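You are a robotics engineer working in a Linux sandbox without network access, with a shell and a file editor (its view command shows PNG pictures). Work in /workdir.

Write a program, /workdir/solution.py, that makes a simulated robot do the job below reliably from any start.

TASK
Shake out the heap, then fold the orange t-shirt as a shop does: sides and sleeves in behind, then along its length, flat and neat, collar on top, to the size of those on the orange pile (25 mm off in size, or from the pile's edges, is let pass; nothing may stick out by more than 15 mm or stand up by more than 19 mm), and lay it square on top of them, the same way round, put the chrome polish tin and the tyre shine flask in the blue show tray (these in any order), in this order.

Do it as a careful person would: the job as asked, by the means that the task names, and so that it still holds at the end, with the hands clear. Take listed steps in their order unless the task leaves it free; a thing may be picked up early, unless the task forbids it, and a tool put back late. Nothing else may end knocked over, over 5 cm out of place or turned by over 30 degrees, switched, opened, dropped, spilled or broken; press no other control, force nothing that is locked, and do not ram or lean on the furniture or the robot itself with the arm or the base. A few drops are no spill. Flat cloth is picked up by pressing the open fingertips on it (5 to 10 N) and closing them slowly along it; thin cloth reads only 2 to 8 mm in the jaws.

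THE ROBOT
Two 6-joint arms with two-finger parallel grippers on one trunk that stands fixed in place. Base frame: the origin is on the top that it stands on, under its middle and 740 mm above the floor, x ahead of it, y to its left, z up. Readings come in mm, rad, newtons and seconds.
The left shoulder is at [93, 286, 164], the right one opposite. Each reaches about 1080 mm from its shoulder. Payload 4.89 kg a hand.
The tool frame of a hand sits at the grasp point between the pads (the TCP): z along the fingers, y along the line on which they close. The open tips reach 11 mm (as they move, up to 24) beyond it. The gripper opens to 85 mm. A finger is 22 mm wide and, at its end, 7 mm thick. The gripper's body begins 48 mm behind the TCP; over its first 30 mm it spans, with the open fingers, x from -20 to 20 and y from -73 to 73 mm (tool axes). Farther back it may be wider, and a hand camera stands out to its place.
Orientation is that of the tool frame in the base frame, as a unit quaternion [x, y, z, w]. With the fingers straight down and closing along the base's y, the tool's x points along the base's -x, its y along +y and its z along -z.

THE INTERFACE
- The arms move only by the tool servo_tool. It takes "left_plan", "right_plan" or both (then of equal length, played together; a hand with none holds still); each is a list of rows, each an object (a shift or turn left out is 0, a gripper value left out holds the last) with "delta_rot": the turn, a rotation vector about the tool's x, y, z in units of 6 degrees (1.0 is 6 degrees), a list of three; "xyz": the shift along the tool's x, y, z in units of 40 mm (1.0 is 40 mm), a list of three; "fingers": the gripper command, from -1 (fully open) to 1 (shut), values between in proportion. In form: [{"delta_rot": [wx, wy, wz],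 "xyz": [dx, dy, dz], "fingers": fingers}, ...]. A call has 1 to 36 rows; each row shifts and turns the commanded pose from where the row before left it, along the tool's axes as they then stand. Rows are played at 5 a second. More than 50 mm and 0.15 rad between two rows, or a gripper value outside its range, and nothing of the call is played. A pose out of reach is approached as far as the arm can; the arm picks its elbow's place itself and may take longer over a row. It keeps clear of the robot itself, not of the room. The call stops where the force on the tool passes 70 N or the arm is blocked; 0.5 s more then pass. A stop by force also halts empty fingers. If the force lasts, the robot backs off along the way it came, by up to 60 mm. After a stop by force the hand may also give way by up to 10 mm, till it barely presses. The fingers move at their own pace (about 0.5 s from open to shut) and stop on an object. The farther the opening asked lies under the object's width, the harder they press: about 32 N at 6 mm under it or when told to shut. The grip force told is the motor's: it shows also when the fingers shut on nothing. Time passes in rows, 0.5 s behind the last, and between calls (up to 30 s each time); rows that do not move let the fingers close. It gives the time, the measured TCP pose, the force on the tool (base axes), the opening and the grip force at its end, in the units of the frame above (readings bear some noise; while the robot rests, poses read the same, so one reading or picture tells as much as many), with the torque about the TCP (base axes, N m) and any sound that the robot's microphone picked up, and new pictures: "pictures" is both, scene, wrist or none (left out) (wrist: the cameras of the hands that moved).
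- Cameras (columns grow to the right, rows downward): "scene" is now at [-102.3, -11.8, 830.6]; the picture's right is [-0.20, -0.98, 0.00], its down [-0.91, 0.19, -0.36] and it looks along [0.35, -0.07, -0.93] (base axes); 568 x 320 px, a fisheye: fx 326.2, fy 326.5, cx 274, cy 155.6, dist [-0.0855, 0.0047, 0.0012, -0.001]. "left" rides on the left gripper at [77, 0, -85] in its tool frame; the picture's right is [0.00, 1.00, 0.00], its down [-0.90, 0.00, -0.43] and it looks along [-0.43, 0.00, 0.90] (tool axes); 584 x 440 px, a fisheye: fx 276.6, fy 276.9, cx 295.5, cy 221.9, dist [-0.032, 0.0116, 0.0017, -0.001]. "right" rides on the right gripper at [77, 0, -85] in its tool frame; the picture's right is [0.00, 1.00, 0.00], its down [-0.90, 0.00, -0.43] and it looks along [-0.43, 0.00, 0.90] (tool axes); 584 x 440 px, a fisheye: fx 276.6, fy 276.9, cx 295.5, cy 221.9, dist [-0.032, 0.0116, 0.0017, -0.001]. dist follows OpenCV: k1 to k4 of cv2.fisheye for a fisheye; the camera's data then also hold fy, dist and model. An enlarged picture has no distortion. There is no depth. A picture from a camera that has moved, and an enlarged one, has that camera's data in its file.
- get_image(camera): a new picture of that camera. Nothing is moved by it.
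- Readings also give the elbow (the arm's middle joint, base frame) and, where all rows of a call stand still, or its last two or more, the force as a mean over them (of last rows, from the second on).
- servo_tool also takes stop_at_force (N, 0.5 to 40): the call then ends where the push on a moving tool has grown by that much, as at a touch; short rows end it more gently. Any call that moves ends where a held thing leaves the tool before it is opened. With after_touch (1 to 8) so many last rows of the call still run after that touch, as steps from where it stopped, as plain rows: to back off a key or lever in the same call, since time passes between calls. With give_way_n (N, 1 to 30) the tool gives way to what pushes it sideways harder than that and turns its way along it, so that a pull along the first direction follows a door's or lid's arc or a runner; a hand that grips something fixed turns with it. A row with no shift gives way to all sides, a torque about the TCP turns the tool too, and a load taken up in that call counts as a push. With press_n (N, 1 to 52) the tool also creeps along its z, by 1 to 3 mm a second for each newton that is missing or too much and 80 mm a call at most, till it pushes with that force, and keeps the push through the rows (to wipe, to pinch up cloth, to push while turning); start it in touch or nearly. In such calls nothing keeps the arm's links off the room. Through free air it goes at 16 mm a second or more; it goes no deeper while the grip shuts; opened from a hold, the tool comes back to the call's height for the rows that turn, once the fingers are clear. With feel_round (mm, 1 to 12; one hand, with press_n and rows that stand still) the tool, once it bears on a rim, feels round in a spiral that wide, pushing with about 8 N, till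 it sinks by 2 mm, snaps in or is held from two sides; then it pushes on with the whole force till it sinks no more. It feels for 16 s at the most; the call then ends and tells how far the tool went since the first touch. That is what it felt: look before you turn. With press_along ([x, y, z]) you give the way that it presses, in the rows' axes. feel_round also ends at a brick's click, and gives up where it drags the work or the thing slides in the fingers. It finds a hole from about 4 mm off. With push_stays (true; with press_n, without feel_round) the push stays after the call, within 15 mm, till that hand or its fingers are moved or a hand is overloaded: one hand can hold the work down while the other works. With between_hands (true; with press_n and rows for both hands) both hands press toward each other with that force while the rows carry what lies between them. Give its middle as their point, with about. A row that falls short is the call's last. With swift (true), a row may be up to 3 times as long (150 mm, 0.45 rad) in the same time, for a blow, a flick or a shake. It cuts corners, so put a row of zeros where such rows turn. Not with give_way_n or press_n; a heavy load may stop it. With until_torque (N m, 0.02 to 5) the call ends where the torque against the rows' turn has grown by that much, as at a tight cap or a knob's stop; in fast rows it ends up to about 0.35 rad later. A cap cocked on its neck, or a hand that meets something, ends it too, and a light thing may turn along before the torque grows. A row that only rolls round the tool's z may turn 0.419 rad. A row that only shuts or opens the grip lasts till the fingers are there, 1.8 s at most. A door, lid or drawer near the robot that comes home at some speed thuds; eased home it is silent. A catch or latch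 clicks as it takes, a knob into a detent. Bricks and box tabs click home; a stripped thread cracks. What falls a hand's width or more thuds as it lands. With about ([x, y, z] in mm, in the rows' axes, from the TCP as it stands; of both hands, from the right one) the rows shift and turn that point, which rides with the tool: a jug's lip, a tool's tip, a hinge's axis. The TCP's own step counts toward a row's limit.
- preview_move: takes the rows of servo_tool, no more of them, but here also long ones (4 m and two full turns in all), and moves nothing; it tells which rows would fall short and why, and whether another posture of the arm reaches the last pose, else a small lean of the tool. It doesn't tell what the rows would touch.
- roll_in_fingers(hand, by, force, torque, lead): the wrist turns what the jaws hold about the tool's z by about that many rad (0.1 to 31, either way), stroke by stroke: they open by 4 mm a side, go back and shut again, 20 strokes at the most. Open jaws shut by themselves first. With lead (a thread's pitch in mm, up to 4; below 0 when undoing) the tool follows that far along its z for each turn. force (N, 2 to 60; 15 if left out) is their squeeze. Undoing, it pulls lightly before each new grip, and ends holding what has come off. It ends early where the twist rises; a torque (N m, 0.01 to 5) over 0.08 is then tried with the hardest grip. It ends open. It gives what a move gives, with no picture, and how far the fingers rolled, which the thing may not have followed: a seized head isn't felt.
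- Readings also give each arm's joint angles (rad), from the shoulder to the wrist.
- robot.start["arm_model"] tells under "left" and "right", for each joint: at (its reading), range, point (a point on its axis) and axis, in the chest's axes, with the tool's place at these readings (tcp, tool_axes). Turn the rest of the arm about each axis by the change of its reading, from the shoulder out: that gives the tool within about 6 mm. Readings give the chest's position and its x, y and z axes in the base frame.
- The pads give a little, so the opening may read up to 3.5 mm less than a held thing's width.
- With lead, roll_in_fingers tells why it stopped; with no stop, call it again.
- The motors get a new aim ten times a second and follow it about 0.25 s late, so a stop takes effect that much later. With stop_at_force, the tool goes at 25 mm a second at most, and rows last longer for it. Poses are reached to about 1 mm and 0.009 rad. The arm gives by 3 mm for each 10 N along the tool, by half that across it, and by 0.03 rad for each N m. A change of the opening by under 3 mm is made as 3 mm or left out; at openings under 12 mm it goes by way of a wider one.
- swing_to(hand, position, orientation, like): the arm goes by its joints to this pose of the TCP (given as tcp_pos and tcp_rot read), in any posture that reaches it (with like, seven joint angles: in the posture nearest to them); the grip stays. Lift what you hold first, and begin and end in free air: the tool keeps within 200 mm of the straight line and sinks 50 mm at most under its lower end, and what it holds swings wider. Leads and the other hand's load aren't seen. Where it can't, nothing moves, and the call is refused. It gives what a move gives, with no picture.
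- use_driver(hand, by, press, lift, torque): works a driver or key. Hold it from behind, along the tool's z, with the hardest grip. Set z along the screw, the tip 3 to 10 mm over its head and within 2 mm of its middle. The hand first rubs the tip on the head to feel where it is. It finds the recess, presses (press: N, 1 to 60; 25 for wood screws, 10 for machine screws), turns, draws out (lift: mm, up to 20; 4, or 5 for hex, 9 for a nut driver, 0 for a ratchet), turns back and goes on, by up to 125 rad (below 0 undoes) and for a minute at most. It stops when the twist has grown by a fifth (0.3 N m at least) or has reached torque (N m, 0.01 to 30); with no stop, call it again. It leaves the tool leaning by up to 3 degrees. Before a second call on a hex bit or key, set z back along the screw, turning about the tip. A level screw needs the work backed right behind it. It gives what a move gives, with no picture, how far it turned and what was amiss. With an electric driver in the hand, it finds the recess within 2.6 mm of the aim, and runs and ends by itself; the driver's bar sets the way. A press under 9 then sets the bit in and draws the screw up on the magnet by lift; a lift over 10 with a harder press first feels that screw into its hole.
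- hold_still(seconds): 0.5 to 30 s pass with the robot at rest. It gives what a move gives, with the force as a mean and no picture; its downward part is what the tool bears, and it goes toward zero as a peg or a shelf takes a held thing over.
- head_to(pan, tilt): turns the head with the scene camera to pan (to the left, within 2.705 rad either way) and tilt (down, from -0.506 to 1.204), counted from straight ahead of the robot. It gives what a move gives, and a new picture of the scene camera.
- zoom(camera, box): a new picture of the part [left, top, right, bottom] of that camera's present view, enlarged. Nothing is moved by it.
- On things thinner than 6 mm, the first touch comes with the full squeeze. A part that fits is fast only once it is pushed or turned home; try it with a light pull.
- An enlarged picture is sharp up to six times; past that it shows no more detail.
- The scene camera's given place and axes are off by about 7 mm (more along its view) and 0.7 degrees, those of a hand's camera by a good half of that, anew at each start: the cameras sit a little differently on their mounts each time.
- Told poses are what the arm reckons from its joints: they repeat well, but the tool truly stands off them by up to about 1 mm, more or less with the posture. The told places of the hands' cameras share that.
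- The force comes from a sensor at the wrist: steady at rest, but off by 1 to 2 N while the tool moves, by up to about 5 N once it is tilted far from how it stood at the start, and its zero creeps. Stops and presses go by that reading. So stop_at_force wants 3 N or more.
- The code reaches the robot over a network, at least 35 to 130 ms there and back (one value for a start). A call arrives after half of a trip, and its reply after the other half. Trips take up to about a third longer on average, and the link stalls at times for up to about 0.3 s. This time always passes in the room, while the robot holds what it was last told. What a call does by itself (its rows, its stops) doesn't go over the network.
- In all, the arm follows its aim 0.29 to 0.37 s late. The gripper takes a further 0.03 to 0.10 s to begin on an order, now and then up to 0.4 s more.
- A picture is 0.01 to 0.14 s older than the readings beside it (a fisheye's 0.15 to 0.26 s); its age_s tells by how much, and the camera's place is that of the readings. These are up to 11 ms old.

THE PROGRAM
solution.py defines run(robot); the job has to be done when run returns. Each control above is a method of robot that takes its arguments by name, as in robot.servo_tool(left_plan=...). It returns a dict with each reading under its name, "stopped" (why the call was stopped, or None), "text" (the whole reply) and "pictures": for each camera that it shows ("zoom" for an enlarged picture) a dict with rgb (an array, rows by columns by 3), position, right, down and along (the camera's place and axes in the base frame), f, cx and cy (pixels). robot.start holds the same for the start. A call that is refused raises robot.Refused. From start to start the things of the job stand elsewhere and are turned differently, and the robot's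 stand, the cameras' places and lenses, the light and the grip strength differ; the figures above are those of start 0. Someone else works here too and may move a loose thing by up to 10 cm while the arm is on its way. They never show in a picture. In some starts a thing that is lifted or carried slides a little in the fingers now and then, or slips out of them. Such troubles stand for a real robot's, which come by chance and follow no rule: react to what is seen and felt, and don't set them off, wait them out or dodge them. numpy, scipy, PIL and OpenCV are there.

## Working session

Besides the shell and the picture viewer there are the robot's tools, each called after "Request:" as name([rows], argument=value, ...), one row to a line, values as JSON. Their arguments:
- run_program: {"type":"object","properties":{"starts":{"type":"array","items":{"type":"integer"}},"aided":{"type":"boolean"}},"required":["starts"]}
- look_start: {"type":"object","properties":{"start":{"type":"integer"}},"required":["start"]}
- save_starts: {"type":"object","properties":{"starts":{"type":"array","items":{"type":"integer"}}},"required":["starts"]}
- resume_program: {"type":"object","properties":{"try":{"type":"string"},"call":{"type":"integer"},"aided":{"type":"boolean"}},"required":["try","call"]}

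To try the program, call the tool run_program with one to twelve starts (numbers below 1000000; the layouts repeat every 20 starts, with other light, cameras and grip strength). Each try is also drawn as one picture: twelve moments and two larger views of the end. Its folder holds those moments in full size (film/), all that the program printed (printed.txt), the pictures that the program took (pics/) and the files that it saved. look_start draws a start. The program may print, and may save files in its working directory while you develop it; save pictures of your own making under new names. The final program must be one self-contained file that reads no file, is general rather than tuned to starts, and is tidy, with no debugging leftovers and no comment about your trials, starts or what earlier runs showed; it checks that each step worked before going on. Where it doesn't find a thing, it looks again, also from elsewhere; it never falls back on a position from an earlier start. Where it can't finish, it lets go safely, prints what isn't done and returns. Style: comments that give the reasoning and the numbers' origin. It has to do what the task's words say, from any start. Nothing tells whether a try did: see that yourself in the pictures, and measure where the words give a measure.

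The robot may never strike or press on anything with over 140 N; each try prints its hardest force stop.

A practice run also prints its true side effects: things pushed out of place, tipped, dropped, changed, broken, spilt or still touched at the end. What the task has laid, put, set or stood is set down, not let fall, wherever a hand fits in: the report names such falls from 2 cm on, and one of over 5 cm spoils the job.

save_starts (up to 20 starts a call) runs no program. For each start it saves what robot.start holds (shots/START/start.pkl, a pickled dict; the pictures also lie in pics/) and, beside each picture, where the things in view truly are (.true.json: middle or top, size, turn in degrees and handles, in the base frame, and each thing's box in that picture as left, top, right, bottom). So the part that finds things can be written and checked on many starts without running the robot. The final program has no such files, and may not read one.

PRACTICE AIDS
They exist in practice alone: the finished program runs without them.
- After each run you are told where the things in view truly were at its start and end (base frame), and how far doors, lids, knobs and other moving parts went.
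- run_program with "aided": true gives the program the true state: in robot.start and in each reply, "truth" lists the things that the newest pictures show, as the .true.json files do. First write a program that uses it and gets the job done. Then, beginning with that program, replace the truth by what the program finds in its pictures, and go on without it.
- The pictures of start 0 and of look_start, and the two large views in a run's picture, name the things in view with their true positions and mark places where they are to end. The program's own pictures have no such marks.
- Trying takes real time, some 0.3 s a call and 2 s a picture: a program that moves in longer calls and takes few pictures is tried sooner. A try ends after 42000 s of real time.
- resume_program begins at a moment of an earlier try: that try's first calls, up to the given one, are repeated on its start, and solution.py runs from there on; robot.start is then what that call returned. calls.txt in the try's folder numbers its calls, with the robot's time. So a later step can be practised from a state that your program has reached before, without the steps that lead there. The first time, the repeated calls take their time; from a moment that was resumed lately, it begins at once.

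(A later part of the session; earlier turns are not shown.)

```bash
cd /workdir; cat w/hx.py w/r1.py w/r2.py w/v14.py; ls runs | tail -20; cat w/big.py; cat w/st.py; cat w/lg.sh
```

```text
# ======================================================================== trial harness
import time, pickle, traceback
_LOG = open('log.txt', 'w'); _print = print
def print(*a, **k):
    _LOG.write(' '.join(str(x) for x in a) + '\n'); _LOG.flush()
np.set_printoptions(precision=1, suppress=True)
STARTPOS = [[523, 396], [624, 342], [548, 304], [461, 524], [495, 264], [552, 251], [520, 293], [537, 335], [575, 407], [482, 287], [529, 187], [610, 331], [543, 307], [570, 378], [497, 261], [501, 252], [502, 250], [540, 152], [526, 390], [571, 359]]
def B3(p): return TO_BENCH.apply(p)
def I(p): return np.round(p).astype(int).tolist()
class Logged:
    def __init__(s, robot):
        s.r = robot; s.start = robot.start; s.Refused = robot.Refused; s.n = 0; s.T = {}; s.log = []; s.t0 = time.time(); s.lastT = None
        for th in reversed(robot.start.get('truth') or []): s.T[th['name']] = th
    def __getattr__(s, name):
        def call(**k):
            t = time.time(); o = getattr(s.r, name)(**k); s.n += 1
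            for th in reversed(o.get('truth') or []): s.T[th['name']] = th
            line = '%3d %-10s %2d wall %5.1f' % (s.n, name, len(k.get('left_plan') or k.get('right_plan') or []), time.time() - t)
            if 'left_tcp_pos' in o:
                line += ' t=%.1f' % o['time_s']
                for h in (L, R):
                    if name == 'servo_tool' and h + '_plan' in k:
                        r = TO_BENCH * Rotation.from_quat(o[h + '_tcp_rot']); g = min(o[h + '_grip_width'], 85)
                        p = Pose.of(B3(o[h + '_tcp_pos']) + tip_reach(g) * r.apply(UP), r)
                        line += ' | %s %s y%d l%d w%.1f g%d F%s' % (h[0].upper(), p.tips, p.yaw / DEG, norm(p.lean) / DEG, g, o[h + '_gripper_force'], B3(o[h + '_contact_force']))
            print(line, (o.get('stopped') or '')[:160])
            for l in o.get('text', '').split('\n'):
                if any(w in l for w in ('reach', 'sound', 'short', 'heard')): print('      !', l[:260])
            th = s.T.get('orange t-shirt')
            if th and th != s.lastT:
                s.lastT = th; print('      T', I(B3(th['own_corners'])), I(B3(th['neck'])), th['lies_open'], th['top_z'])
            s.log.append((s.n, name, '', {a: b for a, b in o.items() if a != 'pictures'}))
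            pickle.dump(s.log, open('log.pkl', 'wb'))
            return o
        return call
def show(v):
    if isinstance(v, Pose): return 'P'
    if isinstance(v, Box): return 'Box(%s %.1fdeg %dx%d)' % (v.middle, angle_of(v.axis) / DEG - 90, v.width, v.length)
    if isinstance(v, Blob): return 'Blob(%s area %d fill %.2f)' % (show(v.box), v.area, v.fill)
    if isinstance(v, (tuple, list)): return '(' + ', '.join(map(show, v)) + ')'
    if isinstance(v, dict): return show(list(v.values()))
    return getattr(v, '__name__', None) or str(v)
def traced(f):
    def g(self, *a, **k):
        print('==', f.__name__, show(a), 'min %.1f' % ((time.time() - self.robot.t0) / 60)); r = f(self, *a, **k)
        if r is not None: print('  ->', f.__name__, show(r))
        return r
    return g
for _n in 'survey find_pile find_shirt put_down shake_out lay_diagonal far_fold_site lay_face_down fold_side slide_shirt fold_hem turn_packet slide_pile stack return_pile locate put_in_tray'.split():
    if hasattr(Job, _n): setattr(Job, _n, traced(getattr(Job, _n)))
def save_view(blob, name, pts=()):
    m = blob.map; im = np.ascontiguousarray(np.clip(m.rgb * 140, 0, 255).astype(np.uint8)[:, :, ::-1])
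    cv2.polylines(im, [m.cells(blob.outline)], True, (0, 255, 0), 1)
    for p in pts: cv2.circle(im, tuple(int(x) for x in m.cells(p)), 3, (255, 0, 0), -1)
    cv2.imwrite('v_%s.png' % name, im.transpose(1, 0, 2)[::-1, ::-1])
def truth_box(t): return Box(B3(t['centre'])[:2], left_of(heading(wrap((t['yaw'] - 45) * DEG, np.pi))), *t['size'][:2])
def which(robot): return int(np.argmin(norm(np.array(STARTPOS) - robot.start['left_tcp_pos'][:2])))
def report(job):
    print('shift', job.shift, 'edges', job.right_edge, job.left_edge, 'things_end %.0f lane %.0f flask_end %.0f' % (job.things_end, job.lane, job.flask_end), show(job.home))
    for n, t in job.robot.T.items():
        if t.get('size') and 'centre' in t: print('   truth', n, show(truth_box(t)), 'max u %.0f' % truth_box(t).corners()[:, 0].max())
def attempt(job, f, *a):
    try: return f(*a)
    except (Trouble, job.robot.Refused) as e:
        print('!!! TROUBLE', f.__name__, e); job.notes.append(str(e)[:60])
class Shape:
    edge, inward = Blob.edge, Blob.inward
    def __init__(s, c):
        c = np.array(c); s.outline = s.points = np.vstack([np.linspace(c[i], c[(i + 1) % len(c)], 400) for i in range(len(c))])
def rehearse(job, early=True):
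    arms = job.arms; edge = job.right_edge; lane = job.lane
    real_gap = arms.gap; arms.gap = lambda h: max(real_gap(h), 3)
    job.withdraw(OVERVIEW)
    if early:
        attempt(job, job.shake_out, job.heap)
        if arms.asked[R] > 20:
            attempt(job, job.take, {R: pinch(R, vec(lane - 45, edge + 80), 77 * DEG, 60)}); attempt(job, job.lay_diagonal, 735)
        job.withdraw(OVERVIEW)
    attempt(job, job.lay_face_down, vec(lane + 50, min(edge + 560, 75)), vec(lane - 110, edge + 50), heading(64 * DEG)); job.withdraw(OVERVIEW)
    hem, a = job.far_fold_site(); c = right_of(a); o = hem - 143 * c
    P = [o + x * c + y * a for x, y in [(143, 0), (143, 632), (76, 667), (-76, 667), (-229, 586), (-352, 490), (-291, 372), (-229, 400), (-229, 0)]]
    attempt(job, job.fold_side, Shape(P), hem + 300 * a, a, P[5], P[8]); job.withdraw(OVERVIEW)
    strip = Box(hem - 138 * c + 333 * a, a, 276, 667)
    low = strip.corners()[:, 1].min()
    if low < edge + 32:
        attempt(job, job.fold_hem, Shape(strip.corners()), strip); job.withdraw(OVERVIEW)
        strip = Box(strip.middle + (edge + 40 - low) * a, a, 276, 667)
    attempt(job, job.fold_hem, Shape(strip.corners()), strip); job.withdraw(OVERVIEW)
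    packet = Box(strip.point(0, -333 + 200), a, 282, 376)
    attempt(job, job.turn_packet, packet); job.withdraw(OVERVIEW)
    attempt(job, job.turn_packet, Box(vec(job.things_end + 246, edge + 235), heading(5 * DEG), 282, 376)); job.withdraw(OVERVIEW)
    packet = Box(vec(job.things_end + 165, edge + 208), heading(-88 * DEG), 282, 360)
    attempt(job, job.stack, Shape(packet.corners()), packet)
    attempt(job, job.return_pile)
    arms.gap = real_gap
def rehearsal(job):
        job.heap = sh = job.find_shirt(); save_view(sh, 'heap')
        tip = sh.outline[np.argmax(norm(sh.outline - sh.middle))]; inward = sh.inward(tip)
        job.take({L: pinch(L, tip + 18 * inward, wrap(angle_of(inward) + 65 * DEG, np.pi) - 65 * DEG, 70)}, 6)
        p = job.arms.pose(L)
        job.arms.move({L: [p.but(z=300), Pose((640, -50), 780, 0), Pose((680, job.left_edge + 250), 780, 0), Pose((680, job.left_edge + 330), 500, 0), Pose((680, job.left_edge + 330), 100, 0), Pose((680, job.left_edge + 330), 100, 0, gap=85)]}, 140)
        rehearse(job, False); report(job)
        attempt(job, job.put_in_tray, find_flask, FLASK_WIDTH, 55, 52, 1); attempt(job, job.put_in_tray, find_tin, TIN_WIDTH, 22, 38, -1)
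        job.withdraw(OVERVIEW)
CURRENT = ['']; SPLITS = {}; SNAP = [0]
def snap(robot, name):
    z = robot.zoom(camera='scene', box=[124, 0, 444, 320])['pictures']['zoom']; SNAP[0] += 1
    cv2.imwrite('s_%02d_%s.png' % (SNAP[0], name), z['rgb'][:, :, ::-1])
_move = Arms.move; _depth = [0]
def _split_move(self, ways, step=48, **o):
    count = max(map(len, ways.values())); steps = list(np.broadcast_to(step, count))
    cuts = SPLITS.get(CURRENT[0], []) if count >= 8 and not _depth[0] and len(ways) == 2 and self.asked[L] < 20 else []
    _depth[0] += 1
    try:
        for a, b in zip([0] + cuts, cuts + [count]):
            _move(self, {h: w[min(a, len(w) - 1):b] for h, w in ways.items()}, steps[a:b], **o)
            if b < count: snap(self.robot, '%s%d' % (CURRENT[0], b))
            if b < count and CURRENT[0] == 'stack' and b > 6:
                for h in ways: cv2.imwrite('g_%02d_%s.png' % (SNAP[0], h), self.robot.get_image(camera=h)['pictures'][h]['rgb'][:, :, ::-1])
    finally: _depth[0] -= 1
Arms.move = _split_move
def named(n):
    f = getattr(Job, n)
    def g(self, *a):
        CURRENT[0] = n
        try: return f(self, *a)
        finally: CURRENT[0] = ''
    g.__name__ = n; setattr(Job, n, g)
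for _n in 'shake_out lay_diagonal lay_face_down fold_side fold_hem turn_packet stack'.split(): named(_n)
def stereo(job, name, at, z, d):
    two = []
    for k in (-0.5, 0.5):
        job.withdraw(Pose(at + vec(17, 0) + k * vec(*d), z, 0)); P = job.picture(L); two.append(vars(P))
    pickle.dump(two, open('st_%02d_%s.pkl' % (SNAP[0], name), 'wb'))
_take = Job.take
def _take_seen(self, grips, force=7):
    _take(self, grips, force)
    if CURRENT[0] == 'stack':
        for h in grips: cv2.imwrite('g_%02d_%s.png' % (SNAP[0], h), self.robot.get_image(camera=h)['pictures'][h]['rgb'][:, :, ::-1])
Job.take = _take_seen
def chain(job, minutes, last='', force=True):
    robot = job.robot
    for k in range(14):
        shirt = job.find_shirt(); save_view(shirt, '%02d_%s' % (k, last)); snap(robot, 'after_' + last)
        if time.time() - robot.t0 > minutes * 60: job.notes.append('TIME'); return
        try:
            action, *args = job.next_action(shirt); name = action.__name__; collar = shirt.collar()
            print('print', shirt.print_middle(), 'collar', collar, 'chosen', name)
            guess = heading((90 - 90 * min(job.notes.count('turn_packet'), 2)) * DEG) if last == 'turn_packet' else vec(0, 1)
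            axis = collar[1] if collar else max(shirt.box.axis, -shirt.box.axis, shirt.box.across, -shirt.box.across, key=lambda d: d @ guess)
            box = None
            if shirt.fill > 0.7: box, ragged = as_folded(shirt, axis); print('as_folded', show(box), ragged)
            if force and shirt.print_middle() is None:
                if last == 'lay_face_down' and name != 'fold_side' and shirt.area > 190000:
                    top = collar[0] if collar else shirt.extreme(vec(0, 1))
                    fold = np.array([shirt.edge(top - y * guess, vec(1, 0)) for y in np.linspace(70, 570, 9)]); a = unit(fold[:4].mean(0) - fold[5:].mean(0)); c = right_of(a)
                    action, args = job.fold_side, (shirt, fold.mean(0), a, shirt.extreme(-c + 0.1 * a), shirt.extreme(-c - 1.5 * a)); print('FORCED', fold)
                if last in ('fold_side', 'fold_hem') and name not in ('fold_hem', 'turn_packet') and box and box.length > 540 and box.width < 360:
                    action, args = job.fold_hem, (shirt, box); print('FORCED')
                if last in ('fold_hem', 'turn_packet') and name not in ('turn_packet', 'stack') and box and box.length < 460:
                    action, args = (job.stack, (shirt, box)) if box.axis[1] < -0.95 else (job.turn_packet, (box,)); print('FORCED')
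            if action.__name__ in ('shake_out', 'lay_face_down') and time.time() - robot.t0 > LATE * 60: job.notes.append('LATE'); return
            if action.__name__ != last and action.__name__ in ('stack',):
                if action.__name__ == 'fold_hem': stereo(job, last, shirt.middle - vec(0, 20), 560, (0, 150))
                else: stereo(job, last, shirt.middle, 420, (0, 130))
            last = action.__name__; job.notes.append(last); action(*args)
            if last == 'stack':
                snap(robot, 'stacked'); job.find_pile(job.pile.middle, PILE_TOP + 15); save_view(job.pile_seen, 'pile0'); stereo(job, 'stack', job.pile.middle, 440, (0, 130)); job.return_pile(); save_view(job.pile_seen, 'pile'); snap(robot, 'returned'); return True
        except Trouble as e:
            print('!!! TROUBLE', e); job.notes.append(str(e)[:50]); snap(robot, 'trouble'); job.put_down(); last = 'trouble'
def run(robot):
    job = Job(Logged(robot)); job.notes = []; n = which(robot); globals().update(VARIANTS.get(n, {})); print('layout', n, VARIANTS.get(n))
    try:
        job.robot.head_to(pan=0.48, tilt=0.76); job.survey(); report(job)
        if n in REHEARSE: SPLITS.clear(); rehearsal(job)
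        elif chain(job, MINUTES):
            job.put_in_tray(find_flask, FLASK_WIDTH, 55, 52, 1); job.put_in_tray(find_tin, TIN_WIDTH, 22, 38, -1); job.withdraw(OVERVIEW)
        report(job)
    except Exception: print(traceback.format_exc()); job.notes.append('CRASH')
    _print(job.notes)
SPLITS.update({'stack': [4, 8, 11]})
REHEARSE = []; MINUTES = 85; LATE = 45
VARIANTS = {1: dict(), 7: dict(LANDING=-20, HEM_TRAVEL=295), 3: dict(), 9: dict(SWEEP_Z=22, HEM_OUT=45),
            18: dict(CARRY_X=113, HEM_PIN=20), 0: dict(LANDING=15, HEM_OUT=15)}
011_start3
011_start6
012_start0
012_start1
012_start17
012_start18
012_start6
012_start7
013_start1
013_start10
013_start16
013_start3
013_start7
013_start9
014_start0
014_start1
014_start18
014_start3
014_start7
014_start9
import sys,glob,pickle,os
sys.path.insert(0,'/workdir/w')
from geo import tile
from st import pix
import numpy as np, cv2
ims=[]
for f in sorted(glob.glob('/workdir/runs/'+sys.argv[1])):
    two=pickle.load(open(f,'rb')); P=two[int(os.environ.get('K',1))]; c=(two[0]['position'][:2]+two[1]['position'][:2])/2+[60,0]
    g=np.stack(np.meshgrid(np.arange(220,-220,-0.7),np.arange(250,-250,-0.7),indexing='ij'),-1)+c
    im=cv2.remap(P['rgb'],pix(P,np.dstack([g,np.full(g.shape[:2],55 if 'stack' in f else 18)])),None,cv2.INTER_CUBIC)[:,:,::-1].copy()
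    im=np.uint8(np.clip(im*1.25,0,255)); cv2.putText(im,f.split('/')[3][4:]+' '+os.path.basename(f)[:-4],(4,14),0,0.5,(0,255,0),1); ims.append(im)
cv2.imwrite('/workdir/w/t.png',tile(ims,int(os.environ.get('COLS',3))))
import sys,glob,pickle,os
sys.path.insert(0,'/workdir/w')
from geo import tile
import numpy as np, cv2
def pix(P,pts):
    d=(pts-P['position'])@P['axes'].T
    return (P['centre']+P['f']*d[...,:2]/np.maximum(d[...,2:],1)).astype(np.float32)
def height(two,half=(210,240),cell=2,zs=np.arange(-6,125,1.0),sig=4):
    c=(two[0]['position'][:2]+two[1]['position'][:2])/2
    # centre on orange
    def sample(P,g,z): return cv2.remap(P['rgb'],pix(P,np.dstack([g,np.full(g.shape[:2],z)])),None,cv2.INTER_LINEAR).astype(np.float32)
    c=c+np.array([60.,0])
    g=np.stack(np.meshgrid(np.arange(-half[0],half[0],cell)+c[0],np.arange(-half[1],half[1],cell)+c[1]),-1)
    cost=[];rg=[]
    for z in zs:
        a,b=[sample(P,g,z) for P in two]
        rg.append((a+b)/2)
        f=[]
        for x in (a,b):
            x=np.log(x+4); x=cv2.GaussianBlur(x,(0,0),0.7); x=x-cv2.GaussianBlur(x,(0,0),6); f.append(x)
        num=cv2.GaussianBlur((f[0]*f[1]).sum(-1),(0,0),sig); den=np.sqrt(cv2.GaussianBlur((f[0]**2).sum(-1),(0,0),sig)*cv2.GaussianBlur((f[1]**2).sum(-1),(0,0),sig))+1e-5
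        cost.append(1-num/den)
    cost=np.array(cost)
    # semi-global smoothing
    def sweep(C):
        out=np.zeros_like(C); prev=C[:,0].copy(); out[:,0]=prev
        for i in range(1,C.shape[1]):
            m=prev.min(0); up=np.vstack([prev[1:],prev[-1:]]); dn=np.vstack([prev[:1],prev[:-1]])
            up2=np.vstack([prev[2:],prev[-2:]]); dn2=np.vstack([prev[:2],prev[:-2]])
            prev=C[:,i]+np.minimum(np.minimum(prev,np.minimum(np.minimum(up,dn)+0.05,np.minimum(up2,dn2)+0.12)),m+1.5)-m; out[:,i]=prev
        return out
    S=sweep(cost)+sweep(cost[:,::-1])[:,::-1]; T=cost.transpose(0,2,1); S+=(sweep(T)+sweep(T[:,::-1])[:,::-1]).transpose(0,2,1)
    k=S.argmin(0); H=zs[k]; rgb=np.take_along_axis(np.array(rg),k[None,:,:,None],0)[0]
    return g,H,rgb
if __name__=='__main__':
    ims=[];hs=[]
    for f in sorted(glob.glob('/workdir/runs/'+sys.argv[1])):
        two=pickle.load(open(f,'rb')); strip='side' in f
        g,H,rgb=height(two,(210,370) if strip else (210,240))
        o=((rgb[...,1]/(rgb[...,0]+1))<0.62); o=cv2.morphologyEx(np.uint8(o),cv2.MORPH_OPEN,np.ones((5,5))); n,l,s,_=cv2.connectedComponentsWithStats(o); o=np.uint8(l==1+np.argmax(s[1:,4]))
        cs,_=cv2.findContours(o,0,1); o=cv2.drawContours(o,cs,-1,1,-1); oe=cv2.erode(o,np.ones((7,7)))>0
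        base=39 if 'stack' in f else 0
        print(f.split('/')[3],os.path.basename(f),'pct 10/50/75/90/98/max',np.percentile(H[oe]-base,[10,50,75,90,98,100]).round())
        col=cv2.applyColorMap(np.uint8(np.clip((H-base)/60,0,1)*255),cv2.COLORMAP_TURBO); col[o==0]//=4
        im=np.ascontiguousarray(np.uint8(np.clip(rgb*1.2,0,255))[:,:,::-1].transpose(1,0,2)[::-1,::-1]); col=np.ascontiguousarray(col.transpose(1,0,2)[::-1,::-1])
        both=cv2.resize(np.vstack([im,col]),None,fx=1.25,fy=1.25); cv2.putText(both,f.split('/')[3][4:]+' '+os.path.basename(f)[:-4],(4,14),0,0.45,(0,255,0),1)
        ims.append(both)
    cv2.imwrite('/workdir/w/t.png',tile(ims,int(os.environ.get('COLS',6))))
#!/bin/bash
# lg.sh run_dir from_pattern [n]: compact log
grep -v -E 'hold_still|zoom ' /workdir/runs/$1/log.txt | awk '/^      T/{if($0==p)next; p=$0} {print}' | sed -e 's/servo_tool/s/; s/  */ /g; s/\.[0-9]\([] ,]\)/\1/g' | awk -v pat="$2" '$0~pat{f=1} f' | head -${3:-60} | cut -c1-${W:-230}
```

```bash
cd /workdir; python3 w/big.py '014_*/st_*stack*'; cp w/t.png w/t1.png; python3 w/big.py '014_*/st_*turn*'; ls runs/014_start0; cat runs/014_start0/printed.txt | head -30
```

```text
calls.txt
film
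film.png
g_08_left.png
g_08_right.png
g_10_left.png
g_10_right.png
g_11_left.png
g_11_right.png
log.pkl
log.txt
pics
printed.txt
s_01_after_.png
s_02_after_shake_out.png
s_03_after_lay_face_down.png
s_04_after_fold_side.png
s_05_after_fold_hem.png
s_06_after_fold_hem.png
s_07_after_turn_packet.png
s_08_after_turn_packet.png
s_09_stack4.png
s_10_stack8.png
s_11_stack11.png
s_12_stacked.png
s_13_returned.png
solution.py
st_08_turn_packet.pkl
st_12_stack.pkl
v_00_.png
v_01_shake_out.png
v_02_lay_face_down.png
v_03_fold_side.png
v_04_fold_hem.png
v_05_fold_hem.png
v_06_turn_packet.png
v_07_turn_packet.png
v_pile.png
v_pile0.png
['shake_out', 'lay_face_down', 'fold_side', 'fold_hem', 'fold_hem', 'turn_packet', 'turn_packet', 'stack']
```

View /workdir/w/t1.png

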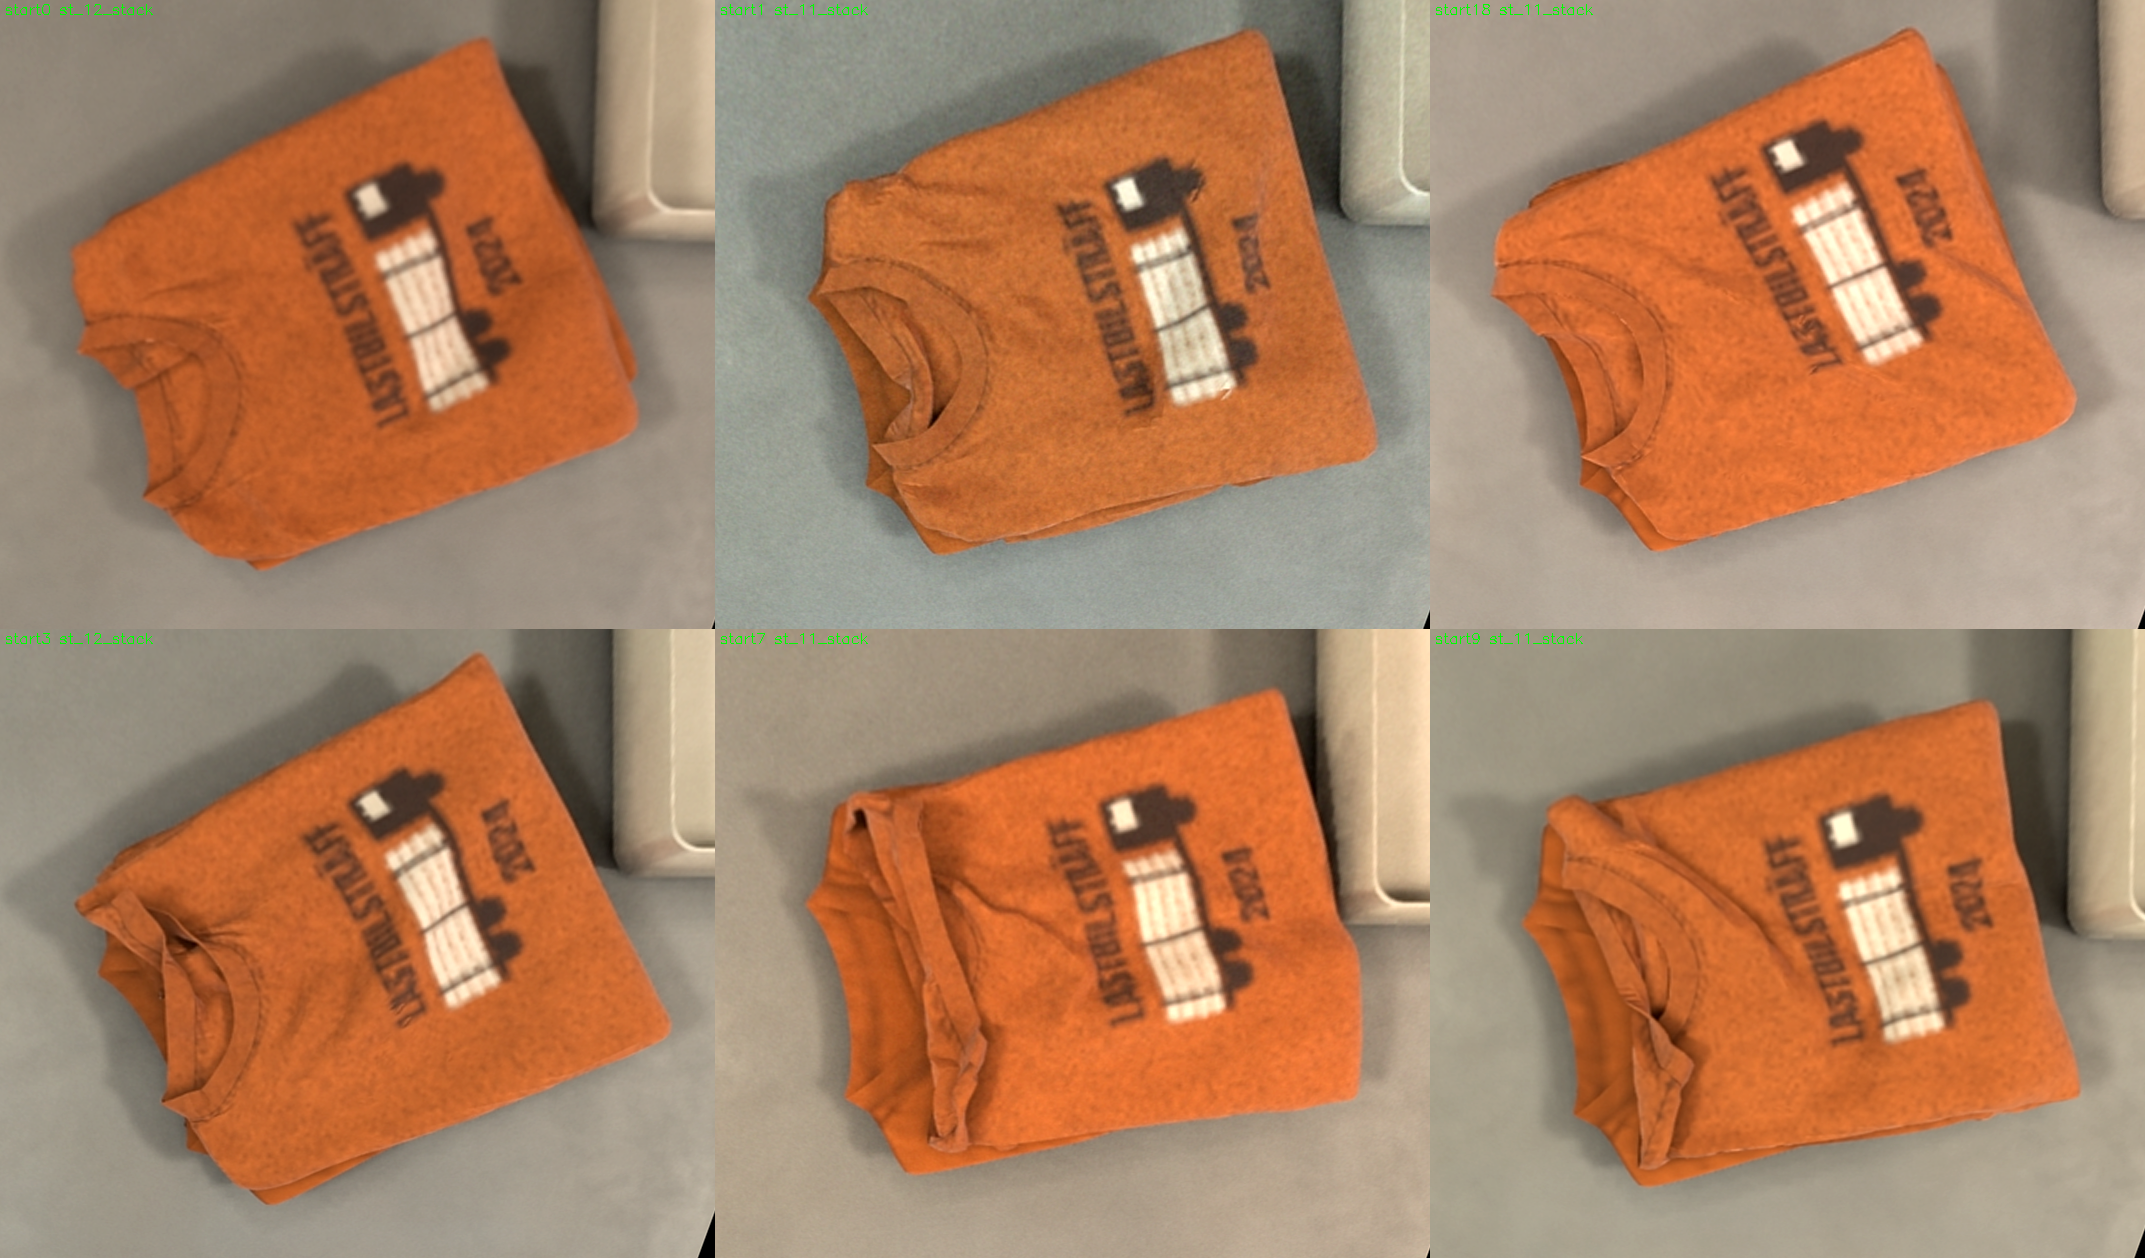

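View /workdir/w/t.png

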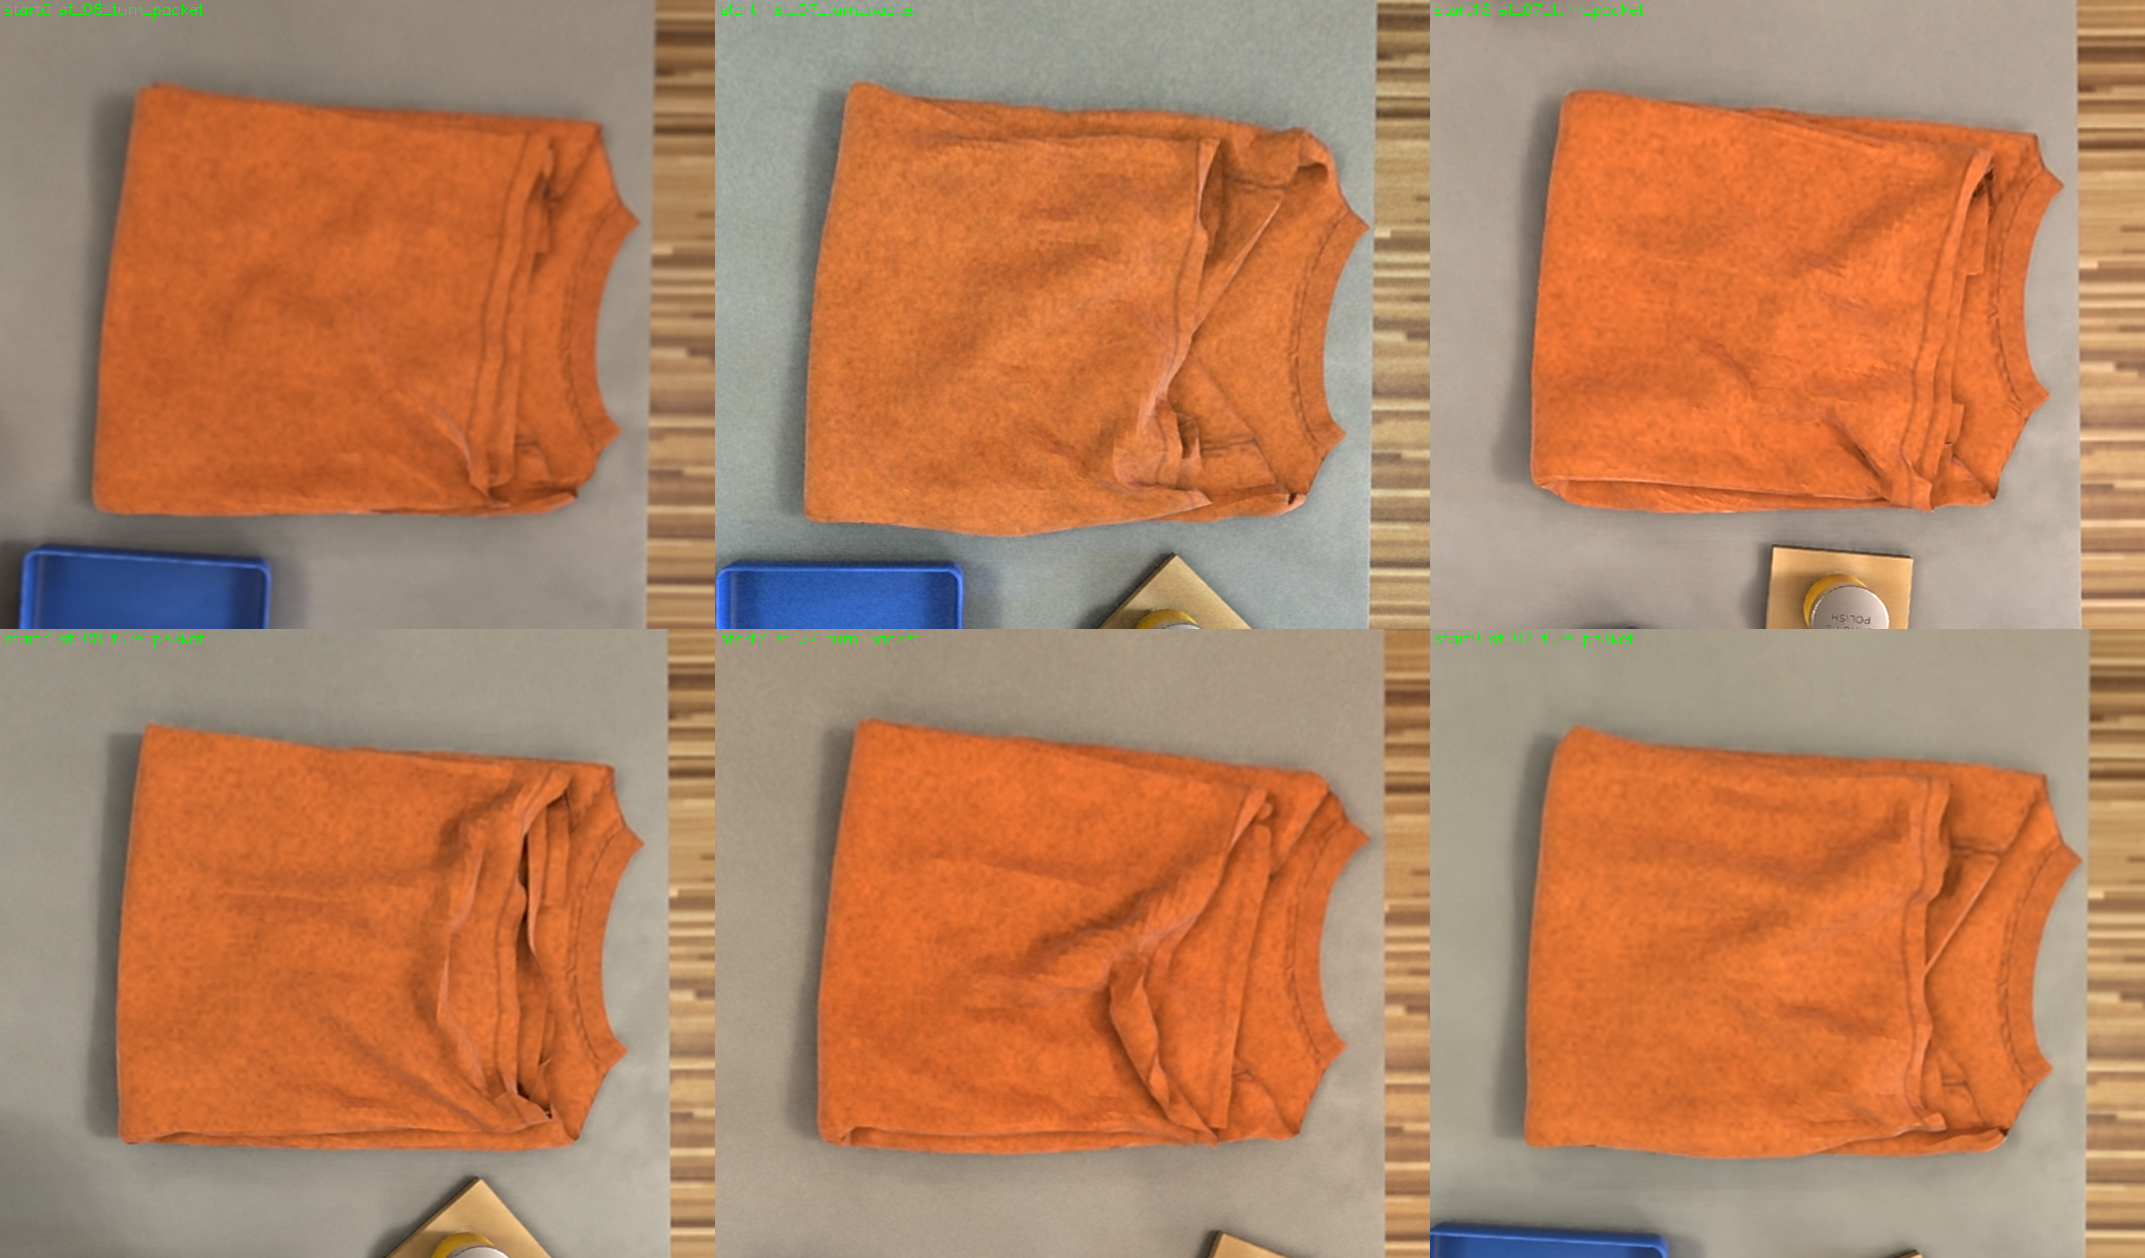

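```bash
cd /workdir; python3 w/st.py '014_*/st_*stack*'; cp w/t.png w/t1.png; python3 w/st.py '014_*/st_*turn*'; for s in 0 18 1 3 7 9; do echo start $s; bash w/lg.sh 014_start$s '== fold_hem' 40 | awk '/== turn_packet/{exit} {print}' | grep -v -E 'find_shirt|print|as_folded' | tail -9; done
```

```text
014_start0 st_12_stack.pkl pct 10/50/75/90/98/max [10. 23. 30. 36. 41. 44.]
014_start1 st_11_stack.pkl pct 10/50/75/90/98/max [ 6. 22. 32. 38. 43. 79.]
014_start18 st_11_stack.pkl pct 10/50/75/90/98/max [10. 26. 32. 37. 41. 43.]
014_start3 st_12_stack.pkl pct 10/50/75/90/98/max [11. 22. 27. 31. 35. 45.]
014_start7 st_11_stack.pkl pct 10/50/75/90/98/max [12. 26. 32. 37. 42. 62.]
014_start9 st_11_stack.pkl pct 10/50/75/90/98/max [19. 28. 34. 39. 42. 43.]
014_start0 st_08_turn_packet.pkl pct 10/50/75/90/98/max [10. 21. 24. 27. 37. 95.]
014_start1 st_07_turn_packet.pkl pct 10/50/75/90/98/max [  6.  21.  28.  33. 100. 124.]
014_start18 st_07_turn_packet.pkl pct 10/50/75/90/98/max [ 11.  23.  28.  31.  37. 106.]
014_start3 st_08_turn_packet.pkl pct 10/50/75/90/98/max [13. 21. 26. 28. 30. 32.]
014_start7 st_07_turn_packet.pkl pct 10/50/75/90/98/max [ 9. 23. 28. 33. 39. 41.]
014_start9 st_07_turn_packet.pkl pct 10/50/75/90/98/max [13. 23. 29. 32. 37. 39.]
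start 0
 54 s 10 wall 2 t=110 | L [ 649. -409 57] y179 l6 w54 g0 F[ 1. -0 0] | R [ 457 -409. 59] y0 l6 w54 g0 F[-0 -0 0] 
 55 s 2 wall 6 t=111 | L [ 649 -411. 3] y179 l6 w54 g0 F[0 1 3] | R [ 457 -410 3] y0 l6 w54 g0 F[-1 0 3] 
 T [[595, -388, 16], [482, -407, 20], [595, 110, 26], [511, 101, 5]] [557, 247, 2] 0.54 38.0
 56 s 7 wall 99 t=118 | L [ 649 -386. 3] y179 l26 w6 g3 F[ 1 -1 4. ] | R [ 456 -386 3] y0 l27 w3 g32 F[-0 0 3] 
 T [[590, -378, 15], [481, -389, 31], [604, 110, 25], [511, 95, 5]] [557, 245, 2] 0.54 37.0
 57 s 26 wall 78 t=124 | L [652 -88. 93] y179 l19 w35 g0 F[-1 0 -1] | R [459 -85 92] y0 l19 w35 g0 F[ 0 -0 -0] 
 T [[576, -126, 12], [485, -78, 8], [601, -163, 17], [501, -185, 5]] [547, -35, 2] 0 46.0
 58 s 11 wall 2 t=127 | L [ 460. -128 620] y0 l0 w85 g0 F[ 0 0 -0] | R [ 59 -479 392] y45 l0 w85 g0 F[-0 0 0] 
 61 s 4 wall 1 t=130 | L [ 568 -212 439] y0 l0 w85 g0 F[ 0 -0 0] | R [ 61. -480 390. ] y45 l0 w85 g0 F[-0 0 0] 
start 18
 46 s 9 wall 2 t=95 | L [ 687 -433 59] y-173 l6 w54 g0 F[-0 0 0. ] | R [ 501 -468 58] y7 l6 w54 g0 F[ 0 -0 0. ] 
 47 s 2 wall 8 t=97 | L [ 687 -431 3] y-173 l6 w54 g0 F[-0 0 2] | R [ 502 -468 4] y6 l6 w54 g1 F[-2 -0 6. ] 
 T [[640, -441, 18], [550, -465, 20], [544, 30, 37], [518, 35, 5]] [496, 197, 2] 0.53 37.0
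 48 s 7 wall 120 t=104 | L [ 685 -408 4] y-173 l26 w6 g4 F[1 1 5] | R [ 499 -443 4] y6 l27 w4 g40 F[ 0 -0 2] 
 T [[633, -425, 27], [547, -461, 21], [545, 26, 37], [516, 33, 5]] [496, 196, 2] 0.52 37.0
 49 s 26 wall 101 t=110 | L [ 650 -124 93] y-173 l29 w34 g0 F[-1 -1 0] | R [ 462. -133 93] y6 l29 w35 g0 F[0 0 0. ] 
 T [[607, -119, 6], [498, -123, 11], [568, -252, 34], [540, -247, 5]] [515, -86, 2] 0.29 47.0
 50 s 11 wall 4 t=114 | L [ 461. -128 619] y0 l0 w85 g0 F[-0 0 0] | R [ 61 -480 390] y45 l0 w85 g0 F[ 0 -0 0. ] 
 53 s 4 wall 1 t=117 | L [ 583 -255 439] y0 l0 w85 g0 F[-0 -0 0. ] | R [ 59 -479 390] y45 l0 w85 g0 F[ 0 -0. -0] 
start 1
 46 s 10 wall 3 t=103 | L [ 681. -461 57] y178 l6 w54 g0 F[-0 0 0] | R [ 472 -450 56] y-1 l6 w54 g0 F[ 0 -0 -0] 
 47 s 2 wall 7 t=104 | L [ 680 -461 3] y178 l6 w54 g0 F[0. 0 2] | R [ 474 -449 3] y-1 l6 w54 g0 F[0 0 2. ] 
 T [[632, -454, 8], [539, -434, 19], [613, 66, 19], [540, 43, 6]] [589, 207, 2] 0.56 41.0
 48 s 7 wall 117 t=112 | L [ 680 -437 3] y178 l27 w2 g6 F[2. 0 2] | R [ 474 -425 3] y-1 l27 w4 g5 F[ 0 -1 2. ] 
 T [[635, -448, 5], [537, -429, 16], [613, 66, 19], [540, 43, 6]] [589, 207, 2] 0.55 41.0
 49 s 27 wall 80 t=118 | L [ 686 -130 92. ] y178 l30 w35 g0 F[-0 -1. 0] | R [ 482 -133 94] y-1 l29 w35 g0 F[ 1 1 -0] 
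 T [[641, -161, 16], [499, -153, 9], [601, -205, 18], [528, -228, 5]] [578, -63, 2] 0.32 51.0
 50 s 11 wall 3 t=122 | L [ 460 -130 619] y0 l0 w85 g0 F[0. 0 0] | R [ 60 -479 390] y45 l0 w84 g0 F[ 0 0 -0] 
 53 s 4 wall 1 t=125 | L [ 594 -254 439. ] y0 l0 w85 g0 F[0 0 0] | R [ 59 -480 390] y45 l0 w84 g0 F[ 0 0 -0] 
start 3
 55 s 10 wall 2 t=112 | L [ 711 -352 58] y-179 l6 w54 g0 F[ 0 -0 0] | R [ 516 -360. 56] y0 l6 w54 g0 F[-0 0 -0] 
 56 s 2 wall 5 t=113 | L [ 711 -352 2] y-179 l6 w54 g0 F[-0 0 2] | R [ 517. -358 4] y0 l6 w54 g0 F[-0 0 3. ] 
 T [[670, -346, 25], [566, -356, 15], [657, 162, 20], [567, 150, 5]] [591, 300, 2] 0.53 31.0
 57 s 7 wall 96 t=121 | L [ 710 -327 3] y-178 l27 w3 g42 F[1 0 3] | R [ 515 -334 4] y1 l27 w7 g8 F[ 1. -2 5] 
 T [[661, -333, 27], [570, -351, 21], [657, 161, 20], [566, 148, 5]] [591, 300, 2] 0.53 30.0
 58 s 26 wall 70 t=127 | L [705 -30 93] y-178 l8 w35 g0 F[-0 0 -0] | R [509 -30 91] y1 l8 w35 g0 F[-0 0 -0] 
 T [[657, -19, 6], [560, -23, 7], [670, -113, 13], [572, -135, 4]] [598, 18, 2] 0.28 49.0
 59 s 11 wall 5 t=130 | L [ 459 -130 620] y0 l0 w85 g0 F[ 0 0 -0] | R [ 59. -479 389. ] y44 l0 w84 g0 F[-0 0 -0] 
 62 s 4 wall 1 t=133 | L [ 628 -152 438] y0 l0 w85 g0 F[-0 0 0] | R [ 60 -480 389. ] y45 l0 w84 g0 F[-0 0 0] 
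start 7
 46 s 10 wall 3 t=105 | L [ 690 -453 58] y177 l6 w54 g0 F[ 0 0 -0] | R [ 490 -454 57] y-1 l6 w54 g0 F[ 0 0 -0] 
 47 s 2 wall 6 t=106 | L [ 689. -451 3] y177 l6 w54 g0 F[0 0 2] | R [ 492 -455 4] y-1 l6 w54 g0 F[-0 0 4. ] 
 T [[636, -445, 16], [525, -445, 19], [663, 57, 19], [582, 23, 5]] [593, 201, 2] 0.54 32.0
 48 s 7 wall 121 t=114 | L [ 689 -428 3] y177 l27 w4 g8 F[0 0 2] | R [ 492 -431. 4] y-2 l27 w4 g10 F[1 0 1] 
 T [[635, -441, 18], [541, -445, 19], [663, 56, 19], [581, 21, 5]] [593, 200, 2] 0.53 32.0
 49 s 26 wall 73 t=120 | L [ 701 -127 92] y177 l25 w35 g0 F[-0 -0 -0] | R [ 503 -110 94] y-1 l25 w34 g0 F[-0 -1. 0] 
 T [[689, -135, 11], [530, -122, 10], [650, -211, 16], [567, -249, 5]] [578, -70, 2] 0 59.0
 50 s 11 wall 3 t=124 | L [ 460. -128 620] y0 l0 w85 g0 F[-0 0 -0] | R [ 59 -478 389] y44 l0 w85 g0 F[ 0 0 -0] 
 53 s 4 wall 1 t=127 | L [ 611 -249 438] y0 l0 w85 g0 F[ 0 0 -0] | R [ 60. -480 390] y45 l0 w85 g0 F[ 0 0 -0] 
start 9
 47 s 10 wall 2 t=109 | L [ 703 -459 57] y-179 l6 w54 g0 F[ 0 -0 0] | R [ 506 -455 56] y0 l6 w54 g0 F[ 0 -0 0] 
 48 s 2 wall 9 t=110 | L [ 703 -460 4. ] y-179 l6 w54 g0 F[-0 0 5] | R [ 508. -457 3] y0 l6 w54 g0 F[0 0 3] 
 T [[651, -446, 14], [563, -438, 20], [650, 78, 17], [549, 49, 7]] [594, 204, 2] 0.54 29.0
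 49 s 7 wall 49 t=113 | L [ 703 -435 3] y-179 l27 w2 g33 F[ 0 -1 2] | R [ 507 -433. 3. ] y0 l26 w3 g34 F[ 0 -0 3. ] 
 T [[654, -443, 20], [581, -440, 16], [650, 76, 16], [549, 45, 7]] [593, 202, 2] 0.53 32.0
 50 s 27 wall 84 t=119 | L [ 701 -131 92] y-179 l30 w35 g0 F[-0 -1 0] | R [ 503 -137 94] y0 l30 w35 g0 F[-0 -0 -1] 
 T [[653, -151, 14], [530, -172, 9], [653, -199, 14], [552, -228, 5]] [598, -72, 2] 0.31 45.0
 51 s 11 wall 4 t=122 | L [ 460. -129. 620] y0 l0 w85 g0 F[ 0 0 -0] | R [ 59 -478 391] y44 l0 w85 g0 F[ 0 -0 0] 
 54 s 4 wall 1 t=126 | L [ 621 -257 439] y0 l0 w85 g0 F[ 0 -0 0] | R [ 60 -480 389] y44 l0 w85 g0 F[-0 -0 -0] 
```

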